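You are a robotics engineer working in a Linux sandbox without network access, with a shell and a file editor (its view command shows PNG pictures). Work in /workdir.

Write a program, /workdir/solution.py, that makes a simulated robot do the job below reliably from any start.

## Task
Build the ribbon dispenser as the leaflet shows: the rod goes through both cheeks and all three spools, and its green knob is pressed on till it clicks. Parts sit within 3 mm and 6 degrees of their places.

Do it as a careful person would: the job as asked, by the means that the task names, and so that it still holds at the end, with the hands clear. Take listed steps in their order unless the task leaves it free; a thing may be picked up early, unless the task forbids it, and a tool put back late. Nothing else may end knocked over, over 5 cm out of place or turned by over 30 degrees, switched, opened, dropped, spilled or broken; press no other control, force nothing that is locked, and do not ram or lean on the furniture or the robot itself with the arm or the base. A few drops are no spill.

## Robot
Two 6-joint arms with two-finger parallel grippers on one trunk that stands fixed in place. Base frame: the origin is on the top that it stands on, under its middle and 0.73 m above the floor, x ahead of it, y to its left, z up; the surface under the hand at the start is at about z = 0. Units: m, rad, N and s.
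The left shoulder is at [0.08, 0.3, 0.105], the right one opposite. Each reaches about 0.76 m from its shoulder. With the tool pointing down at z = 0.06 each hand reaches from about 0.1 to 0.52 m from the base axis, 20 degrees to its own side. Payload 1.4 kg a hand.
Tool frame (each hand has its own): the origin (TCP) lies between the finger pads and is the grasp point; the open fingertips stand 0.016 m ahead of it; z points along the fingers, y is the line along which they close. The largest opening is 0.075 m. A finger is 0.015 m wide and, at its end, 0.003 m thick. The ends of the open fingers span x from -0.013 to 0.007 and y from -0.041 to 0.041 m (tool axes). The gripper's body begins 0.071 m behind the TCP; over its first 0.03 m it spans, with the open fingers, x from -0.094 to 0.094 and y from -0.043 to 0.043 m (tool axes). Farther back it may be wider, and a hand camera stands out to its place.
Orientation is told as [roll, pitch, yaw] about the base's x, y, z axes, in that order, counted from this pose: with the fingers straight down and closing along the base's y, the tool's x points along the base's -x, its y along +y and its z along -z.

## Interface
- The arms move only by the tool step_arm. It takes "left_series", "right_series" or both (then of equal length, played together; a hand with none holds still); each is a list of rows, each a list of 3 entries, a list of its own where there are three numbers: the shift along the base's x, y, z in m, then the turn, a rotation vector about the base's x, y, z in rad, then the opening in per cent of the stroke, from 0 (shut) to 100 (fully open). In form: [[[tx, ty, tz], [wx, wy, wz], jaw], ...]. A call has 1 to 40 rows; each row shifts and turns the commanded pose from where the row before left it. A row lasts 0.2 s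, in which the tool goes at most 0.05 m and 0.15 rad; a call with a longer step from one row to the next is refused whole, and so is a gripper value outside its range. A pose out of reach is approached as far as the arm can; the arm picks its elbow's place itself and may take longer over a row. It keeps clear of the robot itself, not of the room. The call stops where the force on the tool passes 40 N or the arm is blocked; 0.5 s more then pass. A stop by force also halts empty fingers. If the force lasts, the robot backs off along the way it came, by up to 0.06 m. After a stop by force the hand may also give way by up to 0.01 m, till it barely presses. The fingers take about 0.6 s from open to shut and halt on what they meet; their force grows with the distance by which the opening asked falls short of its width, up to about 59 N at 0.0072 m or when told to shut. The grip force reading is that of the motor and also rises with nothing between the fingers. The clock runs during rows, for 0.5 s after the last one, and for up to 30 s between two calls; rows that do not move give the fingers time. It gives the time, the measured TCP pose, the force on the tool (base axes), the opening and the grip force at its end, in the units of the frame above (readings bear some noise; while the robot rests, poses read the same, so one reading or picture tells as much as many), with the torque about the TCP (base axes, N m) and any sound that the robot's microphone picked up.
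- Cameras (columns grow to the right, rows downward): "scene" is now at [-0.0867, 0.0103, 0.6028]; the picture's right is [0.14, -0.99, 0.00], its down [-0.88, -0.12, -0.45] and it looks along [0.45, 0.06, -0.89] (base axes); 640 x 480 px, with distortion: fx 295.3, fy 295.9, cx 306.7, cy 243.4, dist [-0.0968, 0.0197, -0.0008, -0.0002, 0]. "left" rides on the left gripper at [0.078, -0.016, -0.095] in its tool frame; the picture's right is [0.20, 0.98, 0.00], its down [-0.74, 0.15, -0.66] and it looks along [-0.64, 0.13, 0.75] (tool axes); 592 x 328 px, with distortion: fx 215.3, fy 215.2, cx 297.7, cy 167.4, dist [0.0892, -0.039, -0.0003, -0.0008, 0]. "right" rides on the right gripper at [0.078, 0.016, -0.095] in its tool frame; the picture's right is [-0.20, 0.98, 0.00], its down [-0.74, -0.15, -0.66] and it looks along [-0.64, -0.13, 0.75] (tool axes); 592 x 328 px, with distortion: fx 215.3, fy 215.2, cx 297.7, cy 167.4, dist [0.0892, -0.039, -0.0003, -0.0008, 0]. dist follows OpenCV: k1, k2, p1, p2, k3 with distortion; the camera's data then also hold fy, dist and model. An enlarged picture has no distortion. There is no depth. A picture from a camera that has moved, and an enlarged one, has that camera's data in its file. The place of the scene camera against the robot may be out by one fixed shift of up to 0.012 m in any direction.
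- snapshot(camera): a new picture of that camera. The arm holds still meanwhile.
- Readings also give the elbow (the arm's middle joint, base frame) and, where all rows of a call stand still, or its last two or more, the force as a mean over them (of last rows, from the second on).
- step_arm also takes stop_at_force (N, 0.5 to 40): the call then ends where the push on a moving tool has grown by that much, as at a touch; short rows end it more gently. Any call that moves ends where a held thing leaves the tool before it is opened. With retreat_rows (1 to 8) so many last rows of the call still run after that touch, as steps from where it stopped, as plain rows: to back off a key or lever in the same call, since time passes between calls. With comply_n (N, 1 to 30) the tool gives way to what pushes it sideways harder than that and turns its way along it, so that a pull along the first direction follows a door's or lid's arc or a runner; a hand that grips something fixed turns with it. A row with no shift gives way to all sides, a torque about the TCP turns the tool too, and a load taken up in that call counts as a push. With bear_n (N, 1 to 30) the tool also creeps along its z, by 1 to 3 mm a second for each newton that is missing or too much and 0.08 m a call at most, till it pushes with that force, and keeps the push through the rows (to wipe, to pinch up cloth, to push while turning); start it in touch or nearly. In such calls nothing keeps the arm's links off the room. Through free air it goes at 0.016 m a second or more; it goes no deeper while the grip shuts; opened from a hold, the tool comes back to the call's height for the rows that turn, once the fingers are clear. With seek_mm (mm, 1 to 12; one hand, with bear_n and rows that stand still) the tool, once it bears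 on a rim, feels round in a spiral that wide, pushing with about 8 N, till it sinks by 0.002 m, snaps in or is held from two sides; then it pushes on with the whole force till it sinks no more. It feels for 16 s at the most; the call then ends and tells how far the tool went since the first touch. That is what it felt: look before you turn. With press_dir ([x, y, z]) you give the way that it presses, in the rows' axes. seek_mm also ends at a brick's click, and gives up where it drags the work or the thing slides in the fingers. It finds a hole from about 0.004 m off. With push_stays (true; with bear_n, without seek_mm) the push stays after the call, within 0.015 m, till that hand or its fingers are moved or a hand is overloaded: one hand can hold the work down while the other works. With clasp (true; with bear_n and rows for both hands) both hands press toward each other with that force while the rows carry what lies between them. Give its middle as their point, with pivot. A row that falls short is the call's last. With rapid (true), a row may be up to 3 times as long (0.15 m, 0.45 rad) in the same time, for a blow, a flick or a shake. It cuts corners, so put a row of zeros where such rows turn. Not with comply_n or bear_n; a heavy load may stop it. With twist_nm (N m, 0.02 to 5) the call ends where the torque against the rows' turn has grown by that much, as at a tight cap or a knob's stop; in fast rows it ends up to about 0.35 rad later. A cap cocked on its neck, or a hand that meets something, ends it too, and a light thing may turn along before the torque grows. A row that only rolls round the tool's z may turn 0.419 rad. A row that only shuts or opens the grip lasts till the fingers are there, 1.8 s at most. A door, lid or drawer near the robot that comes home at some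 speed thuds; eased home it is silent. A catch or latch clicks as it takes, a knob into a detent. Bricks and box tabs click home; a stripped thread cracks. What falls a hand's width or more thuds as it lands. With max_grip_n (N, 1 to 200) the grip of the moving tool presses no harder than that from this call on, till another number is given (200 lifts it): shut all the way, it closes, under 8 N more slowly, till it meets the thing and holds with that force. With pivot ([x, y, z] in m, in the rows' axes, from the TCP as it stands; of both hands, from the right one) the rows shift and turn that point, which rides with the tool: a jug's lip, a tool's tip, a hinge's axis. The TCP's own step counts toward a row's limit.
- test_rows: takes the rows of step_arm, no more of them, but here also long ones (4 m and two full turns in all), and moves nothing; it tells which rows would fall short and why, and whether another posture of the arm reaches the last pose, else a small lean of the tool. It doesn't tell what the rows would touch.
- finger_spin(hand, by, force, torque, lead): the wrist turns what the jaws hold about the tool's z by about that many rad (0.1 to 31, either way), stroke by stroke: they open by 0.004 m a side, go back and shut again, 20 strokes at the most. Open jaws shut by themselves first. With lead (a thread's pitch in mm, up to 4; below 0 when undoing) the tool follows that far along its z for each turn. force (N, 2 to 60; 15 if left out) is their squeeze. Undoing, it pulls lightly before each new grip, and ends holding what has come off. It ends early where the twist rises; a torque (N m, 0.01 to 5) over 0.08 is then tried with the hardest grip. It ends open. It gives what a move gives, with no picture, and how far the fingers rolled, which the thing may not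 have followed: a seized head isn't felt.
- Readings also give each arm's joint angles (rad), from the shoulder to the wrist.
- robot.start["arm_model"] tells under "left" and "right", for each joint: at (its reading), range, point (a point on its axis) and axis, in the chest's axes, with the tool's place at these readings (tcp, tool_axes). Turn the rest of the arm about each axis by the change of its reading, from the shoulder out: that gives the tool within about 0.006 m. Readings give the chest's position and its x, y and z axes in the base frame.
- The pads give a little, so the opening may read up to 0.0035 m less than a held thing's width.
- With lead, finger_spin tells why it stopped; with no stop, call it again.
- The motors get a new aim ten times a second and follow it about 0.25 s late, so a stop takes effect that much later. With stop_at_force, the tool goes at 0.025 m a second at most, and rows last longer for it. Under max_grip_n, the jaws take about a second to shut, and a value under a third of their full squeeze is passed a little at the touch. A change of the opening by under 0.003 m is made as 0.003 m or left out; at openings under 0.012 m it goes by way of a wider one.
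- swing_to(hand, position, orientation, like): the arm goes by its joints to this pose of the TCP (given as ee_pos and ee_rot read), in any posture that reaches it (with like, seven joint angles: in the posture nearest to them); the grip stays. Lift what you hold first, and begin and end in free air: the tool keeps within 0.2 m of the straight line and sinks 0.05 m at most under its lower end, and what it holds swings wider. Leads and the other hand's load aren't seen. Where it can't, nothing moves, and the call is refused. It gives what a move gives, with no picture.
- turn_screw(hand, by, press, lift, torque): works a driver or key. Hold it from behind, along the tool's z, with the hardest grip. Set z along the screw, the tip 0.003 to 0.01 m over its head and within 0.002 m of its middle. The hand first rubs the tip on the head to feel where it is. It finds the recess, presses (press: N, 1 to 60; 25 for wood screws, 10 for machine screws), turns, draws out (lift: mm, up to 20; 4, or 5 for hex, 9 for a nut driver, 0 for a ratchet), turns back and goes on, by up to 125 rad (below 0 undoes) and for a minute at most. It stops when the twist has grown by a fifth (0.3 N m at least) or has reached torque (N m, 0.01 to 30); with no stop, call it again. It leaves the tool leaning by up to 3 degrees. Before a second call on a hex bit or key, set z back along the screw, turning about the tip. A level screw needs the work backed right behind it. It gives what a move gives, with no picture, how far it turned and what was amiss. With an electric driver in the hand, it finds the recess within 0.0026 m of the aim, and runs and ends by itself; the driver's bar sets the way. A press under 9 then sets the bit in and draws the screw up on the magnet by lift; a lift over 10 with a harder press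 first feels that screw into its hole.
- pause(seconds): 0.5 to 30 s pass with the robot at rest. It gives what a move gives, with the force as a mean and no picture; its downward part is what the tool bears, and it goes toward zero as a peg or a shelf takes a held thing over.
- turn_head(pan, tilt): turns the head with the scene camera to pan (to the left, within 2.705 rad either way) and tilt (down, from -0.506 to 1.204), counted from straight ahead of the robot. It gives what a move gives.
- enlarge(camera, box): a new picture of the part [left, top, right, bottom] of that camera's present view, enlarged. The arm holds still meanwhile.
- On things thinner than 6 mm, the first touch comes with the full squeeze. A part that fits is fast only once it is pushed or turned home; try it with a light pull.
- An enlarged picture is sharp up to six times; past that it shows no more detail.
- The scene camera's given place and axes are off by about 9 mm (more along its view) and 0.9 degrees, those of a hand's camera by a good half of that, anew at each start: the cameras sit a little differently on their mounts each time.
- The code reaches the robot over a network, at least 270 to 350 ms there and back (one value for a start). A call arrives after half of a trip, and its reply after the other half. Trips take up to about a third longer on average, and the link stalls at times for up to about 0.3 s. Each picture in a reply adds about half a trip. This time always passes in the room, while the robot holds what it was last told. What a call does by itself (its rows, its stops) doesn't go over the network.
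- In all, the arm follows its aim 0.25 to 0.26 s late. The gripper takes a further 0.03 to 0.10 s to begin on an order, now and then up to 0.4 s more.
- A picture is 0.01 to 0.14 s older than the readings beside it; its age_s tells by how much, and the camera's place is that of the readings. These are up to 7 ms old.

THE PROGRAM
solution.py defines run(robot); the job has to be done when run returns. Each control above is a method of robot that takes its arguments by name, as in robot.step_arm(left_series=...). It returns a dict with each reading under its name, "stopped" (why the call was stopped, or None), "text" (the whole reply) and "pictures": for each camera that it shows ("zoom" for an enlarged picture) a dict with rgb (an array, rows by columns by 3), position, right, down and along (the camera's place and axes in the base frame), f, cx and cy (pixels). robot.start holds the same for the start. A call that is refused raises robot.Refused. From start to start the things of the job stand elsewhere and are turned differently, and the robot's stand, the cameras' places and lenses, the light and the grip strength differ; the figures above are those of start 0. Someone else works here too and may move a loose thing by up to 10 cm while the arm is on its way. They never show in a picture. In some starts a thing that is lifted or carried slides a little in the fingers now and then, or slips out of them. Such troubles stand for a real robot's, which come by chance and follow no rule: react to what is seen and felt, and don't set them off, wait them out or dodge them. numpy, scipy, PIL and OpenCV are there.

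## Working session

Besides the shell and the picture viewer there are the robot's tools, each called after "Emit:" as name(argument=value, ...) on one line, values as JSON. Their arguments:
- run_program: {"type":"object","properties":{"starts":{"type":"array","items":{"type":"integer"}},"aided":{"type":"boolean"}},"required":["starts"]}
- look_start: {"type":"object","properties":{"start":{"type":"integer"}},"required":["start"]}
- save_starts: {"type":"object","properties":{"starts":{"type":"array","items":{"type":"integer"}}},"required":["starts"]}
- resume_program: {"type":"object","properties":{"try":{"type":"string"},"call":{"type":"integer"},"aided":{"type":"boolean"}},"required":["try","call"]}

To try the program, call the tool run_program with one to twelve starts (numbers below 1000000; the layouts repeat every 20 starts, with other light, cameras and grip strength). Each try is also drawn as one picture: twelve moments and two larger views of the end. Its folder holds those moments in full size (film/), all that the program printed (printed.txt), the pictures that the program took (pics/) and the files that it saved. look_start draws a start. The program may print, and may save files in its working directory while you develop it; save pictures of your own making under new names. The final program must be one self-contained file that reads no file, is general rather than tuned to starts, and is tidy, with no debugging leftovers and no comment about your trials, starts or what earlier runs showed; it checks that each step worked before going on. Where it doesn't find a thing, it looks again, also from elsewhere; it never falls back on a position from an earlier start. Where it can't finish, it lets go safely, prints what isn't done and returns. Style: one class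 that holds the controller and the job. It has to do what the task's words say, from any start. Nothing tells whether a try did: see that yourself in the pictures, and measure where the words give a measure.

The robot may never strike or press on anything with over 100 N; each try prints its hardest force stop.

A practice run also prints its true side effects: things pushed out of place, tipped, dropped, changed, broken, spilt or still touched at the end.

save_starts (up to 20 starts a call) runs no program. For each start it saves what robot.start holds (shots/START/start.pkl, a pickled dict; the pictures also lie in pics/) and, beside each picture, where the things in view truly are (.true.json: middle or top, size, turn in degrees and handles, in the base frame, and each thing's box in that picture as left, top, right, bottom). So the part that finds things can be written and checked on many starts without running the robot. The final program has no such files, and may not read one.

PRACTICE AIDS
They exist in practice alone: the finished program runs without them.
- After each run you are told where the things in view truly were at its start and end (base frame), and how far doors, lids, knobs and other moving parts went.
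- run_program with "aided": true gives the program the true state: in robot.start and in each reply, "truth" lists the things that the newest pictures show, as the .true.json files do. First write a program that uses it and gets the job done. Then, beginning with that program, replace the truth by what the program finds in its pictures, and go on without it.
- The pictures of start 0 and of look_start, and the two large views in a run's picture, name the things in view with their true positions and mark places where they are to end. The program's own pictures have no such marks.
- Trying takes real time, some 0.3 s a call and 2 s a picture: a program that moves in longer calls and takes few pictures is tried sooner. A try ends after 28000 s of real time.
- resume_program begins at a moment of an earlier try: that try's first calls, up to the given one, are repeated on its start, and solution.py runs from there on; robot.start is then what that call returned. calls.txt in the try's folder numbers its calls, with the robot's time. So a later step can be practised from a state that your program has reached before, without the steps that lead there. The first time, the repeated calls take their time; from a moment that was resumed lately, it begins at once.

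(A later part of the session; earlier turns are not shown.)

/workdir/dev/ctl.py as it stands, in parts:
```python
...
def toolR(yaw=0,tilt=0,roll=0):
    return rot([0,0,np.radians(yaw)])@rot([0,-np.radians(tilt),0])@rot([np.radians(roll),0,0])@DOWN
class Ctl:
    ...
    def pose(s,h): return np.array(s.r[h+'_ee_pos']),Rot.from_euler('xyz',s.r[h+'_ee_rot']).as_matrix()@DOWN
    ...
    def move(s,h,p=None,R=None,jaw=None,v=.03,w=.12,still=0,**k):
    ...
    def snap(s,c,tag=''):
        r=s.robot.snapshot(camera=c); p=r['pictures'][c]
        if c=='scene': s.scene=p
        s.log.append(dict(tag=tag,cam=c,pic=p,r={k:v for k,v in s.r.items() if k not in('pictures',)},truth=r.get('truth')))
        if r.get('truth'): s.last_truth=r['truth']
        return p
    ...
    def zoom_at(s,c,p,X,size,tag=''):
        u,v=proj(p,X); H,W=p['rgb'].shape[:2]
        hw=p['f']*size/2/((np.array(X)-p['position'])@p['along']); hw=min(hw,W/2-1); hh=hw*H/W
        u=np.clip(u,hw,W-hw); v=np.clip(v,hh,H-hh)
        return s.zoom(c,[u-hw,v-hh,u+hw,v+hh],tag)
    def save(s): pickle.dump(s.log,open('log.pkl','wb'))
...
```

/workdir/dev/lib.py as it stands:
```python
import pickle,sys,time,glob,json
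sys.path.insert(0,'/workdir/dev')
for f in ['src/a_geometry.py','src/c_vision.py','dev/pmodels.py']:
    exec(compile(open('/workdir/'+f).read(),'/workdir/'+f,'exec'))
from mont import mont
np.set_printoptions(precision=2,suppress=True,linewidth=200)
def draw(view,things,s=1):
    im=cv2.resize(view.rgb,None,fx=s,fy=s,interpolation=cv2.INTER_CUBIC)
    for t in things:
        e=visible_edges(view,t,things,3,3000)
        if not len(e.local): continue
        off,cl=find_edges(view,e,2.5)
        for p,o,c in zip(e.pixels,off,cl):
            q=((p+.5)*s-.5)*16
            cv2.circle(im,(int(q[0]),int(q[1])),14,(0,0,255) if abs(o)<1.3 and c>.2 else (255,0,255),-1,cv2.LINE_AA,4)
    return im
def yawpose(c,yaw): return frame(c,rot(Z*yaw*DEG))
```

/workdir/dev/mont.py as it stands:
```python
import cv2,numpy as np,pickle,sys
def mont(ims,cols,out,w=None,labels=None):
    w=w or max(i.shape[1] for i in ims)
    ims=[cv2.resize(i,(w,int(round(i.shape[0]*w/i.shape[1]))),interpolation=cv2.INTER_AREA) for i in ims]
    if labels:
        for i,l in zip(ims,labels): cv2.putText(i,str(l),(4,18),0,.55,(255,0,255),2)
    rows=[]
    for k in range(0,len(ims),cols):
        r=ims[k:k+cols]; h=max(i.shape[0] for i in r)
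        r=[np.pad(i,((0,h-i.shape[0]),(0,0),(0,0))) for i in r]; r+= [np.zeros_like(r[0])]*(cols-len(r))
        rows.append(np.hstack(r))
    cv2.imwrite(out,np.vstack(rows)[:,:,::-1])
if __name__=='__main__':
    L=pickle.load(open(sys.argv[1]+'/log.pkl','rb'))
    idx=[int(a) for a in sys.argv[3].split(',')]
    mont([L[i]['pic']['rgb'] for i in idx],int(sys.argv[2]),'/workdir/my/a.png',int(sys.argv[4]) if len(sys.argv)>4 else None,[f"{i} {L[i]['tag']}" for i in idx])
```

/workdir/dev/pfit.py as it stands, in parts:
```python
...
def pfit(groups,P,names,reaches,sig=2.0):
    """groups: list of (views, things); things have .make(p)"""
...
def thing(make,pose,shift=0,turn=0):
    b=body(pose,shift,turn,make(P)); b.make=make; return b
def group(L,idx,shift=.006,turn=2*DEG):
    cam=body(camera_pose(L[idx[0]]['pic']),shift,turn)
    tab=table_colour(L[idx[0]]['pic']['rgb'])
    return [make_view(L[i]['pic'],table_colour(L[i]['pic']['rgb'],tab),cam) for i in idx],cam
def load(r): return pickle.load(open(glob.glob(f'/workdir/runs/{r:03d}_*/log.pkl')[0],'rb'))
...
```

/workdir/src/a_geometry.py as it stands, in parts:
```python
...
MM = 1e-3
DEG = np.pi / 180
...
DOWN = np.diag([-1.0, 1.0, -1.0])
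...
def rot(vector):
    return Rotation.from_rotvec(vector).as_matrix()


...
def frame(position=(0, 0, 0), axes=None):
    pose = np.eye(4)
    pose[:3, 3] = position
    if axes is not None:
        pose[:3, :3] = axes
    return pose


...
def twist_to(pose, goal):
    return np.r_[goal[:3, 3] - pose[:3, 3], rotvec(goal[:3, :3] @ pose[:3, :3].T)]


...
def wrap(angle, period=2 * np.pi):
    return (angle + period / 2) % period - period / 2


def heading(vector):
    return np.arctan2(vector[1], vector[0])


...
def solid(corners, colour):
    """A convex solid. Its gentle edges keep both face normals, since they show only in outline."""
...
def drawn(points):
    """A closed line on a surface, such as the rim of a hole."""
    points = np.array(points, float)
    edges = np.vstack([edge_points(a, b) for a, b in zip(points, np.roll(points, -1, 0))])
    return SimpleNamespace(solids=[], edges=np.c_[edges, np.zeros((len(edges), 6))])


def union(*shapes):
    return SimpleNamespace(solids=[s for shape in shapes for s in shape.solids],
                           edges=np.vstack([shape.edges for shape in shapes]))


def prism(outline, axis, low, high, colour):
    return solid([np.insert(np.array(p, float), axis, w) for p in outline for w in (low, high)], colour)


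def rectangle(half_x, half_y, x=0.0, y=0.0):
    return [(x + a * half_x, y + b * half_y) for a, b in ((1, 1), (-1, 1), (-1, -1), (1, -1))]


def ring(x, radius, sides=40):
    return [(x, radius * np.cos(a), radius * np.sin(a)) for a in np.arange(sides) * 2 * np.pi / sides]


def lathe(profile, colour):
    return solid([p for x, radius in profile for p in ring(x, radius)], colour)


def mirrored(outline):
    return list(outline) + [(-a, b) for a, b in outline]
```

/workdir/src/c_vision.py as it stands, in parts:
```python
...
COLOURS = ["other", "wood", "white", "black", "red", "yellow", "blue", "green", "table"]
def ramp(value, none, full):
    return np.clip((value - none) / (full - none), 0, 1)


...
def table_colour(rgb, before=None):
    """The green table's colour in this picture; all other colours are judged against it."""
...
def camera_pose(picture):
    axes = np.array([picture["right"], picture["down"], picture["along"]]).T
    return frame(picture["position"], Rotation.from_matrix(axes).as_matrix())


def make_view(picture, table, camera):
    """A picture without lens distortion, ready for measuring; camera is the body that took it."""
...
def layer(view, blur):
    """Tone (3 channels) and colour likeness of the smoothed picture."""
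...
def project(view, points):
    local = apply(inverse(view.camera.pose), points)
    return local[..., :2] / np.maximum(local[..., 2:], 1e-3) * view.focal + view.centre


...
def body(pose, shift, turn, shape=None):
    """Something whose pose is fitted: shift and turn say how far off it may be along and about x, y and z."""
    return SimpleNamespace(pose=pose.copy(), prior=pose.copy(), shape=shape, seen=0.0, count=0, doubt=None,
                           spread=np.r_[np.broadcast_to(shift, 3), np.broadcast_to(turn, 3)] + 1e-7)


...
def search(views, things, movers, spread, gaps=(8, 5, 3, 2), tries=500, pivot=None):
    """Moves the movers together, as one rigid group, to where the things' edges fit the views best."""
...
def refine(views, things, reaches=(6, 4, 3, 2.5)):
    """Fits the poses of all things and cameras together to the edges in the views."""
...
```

View /workdir/my/a.png

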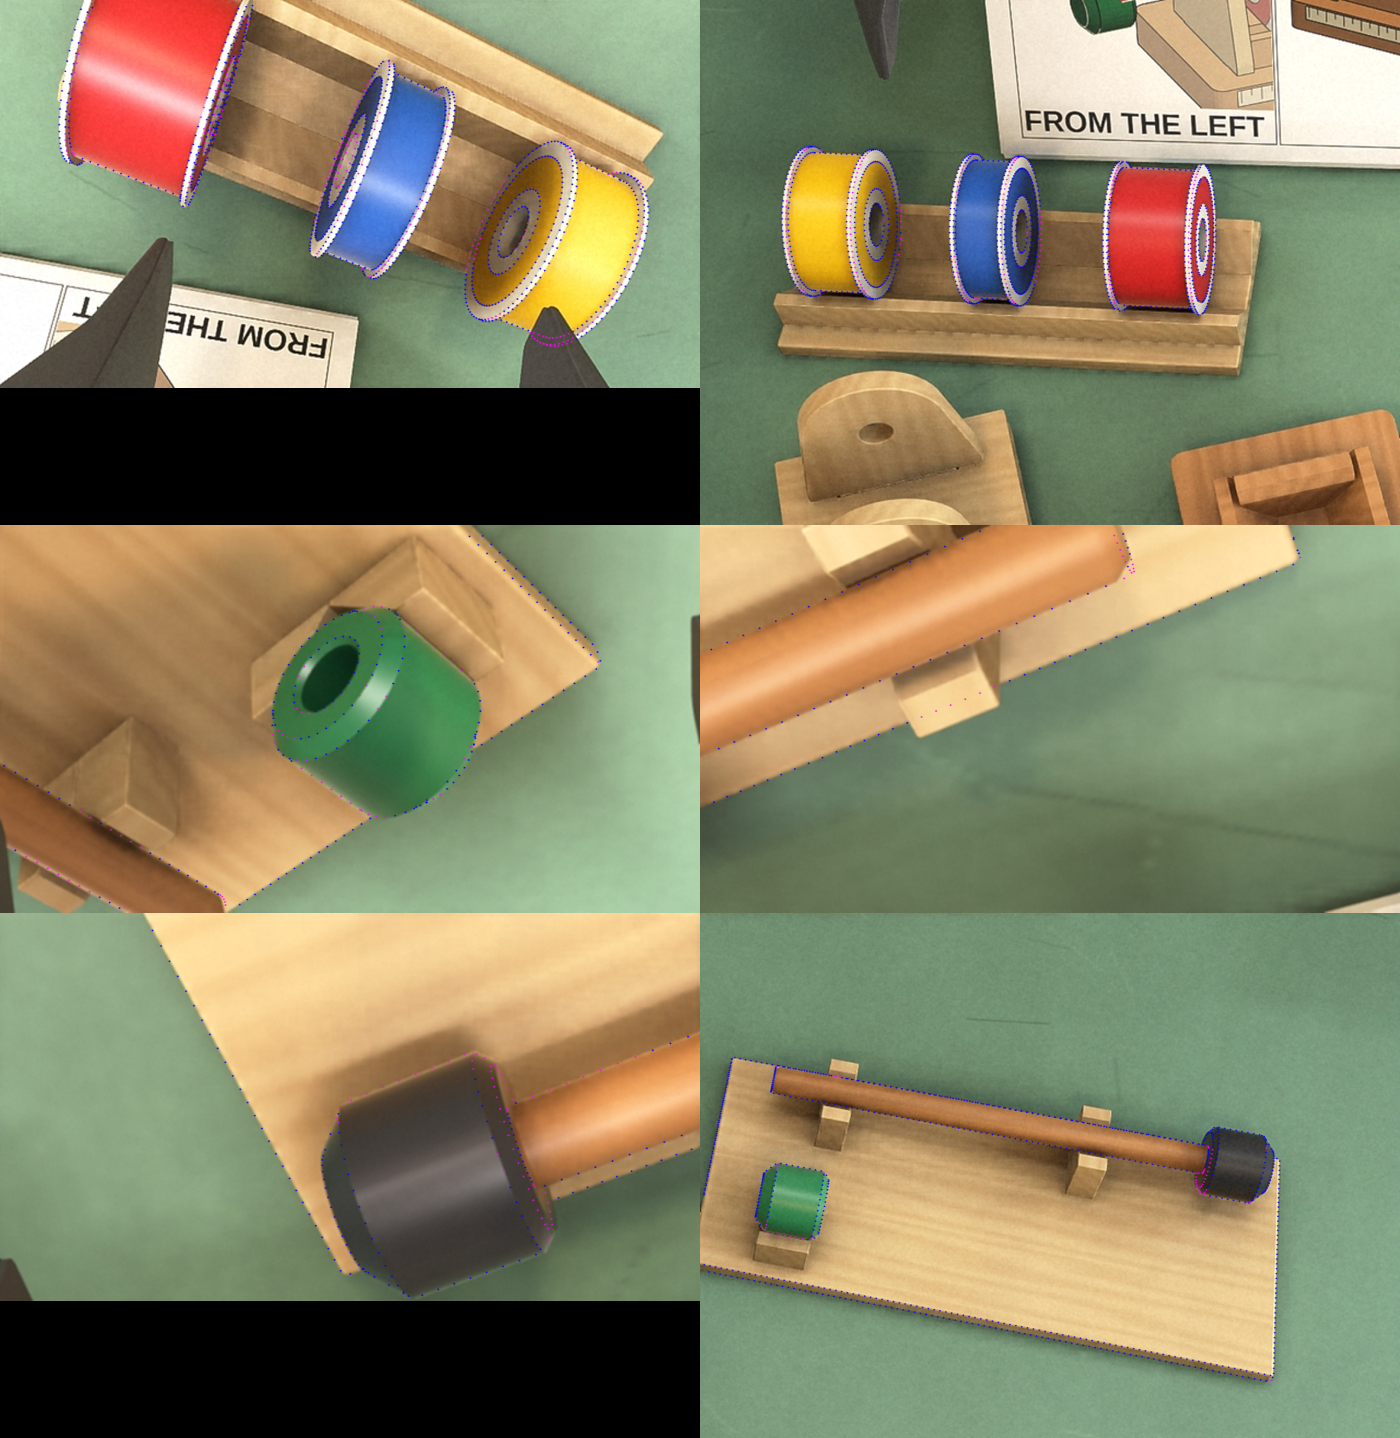

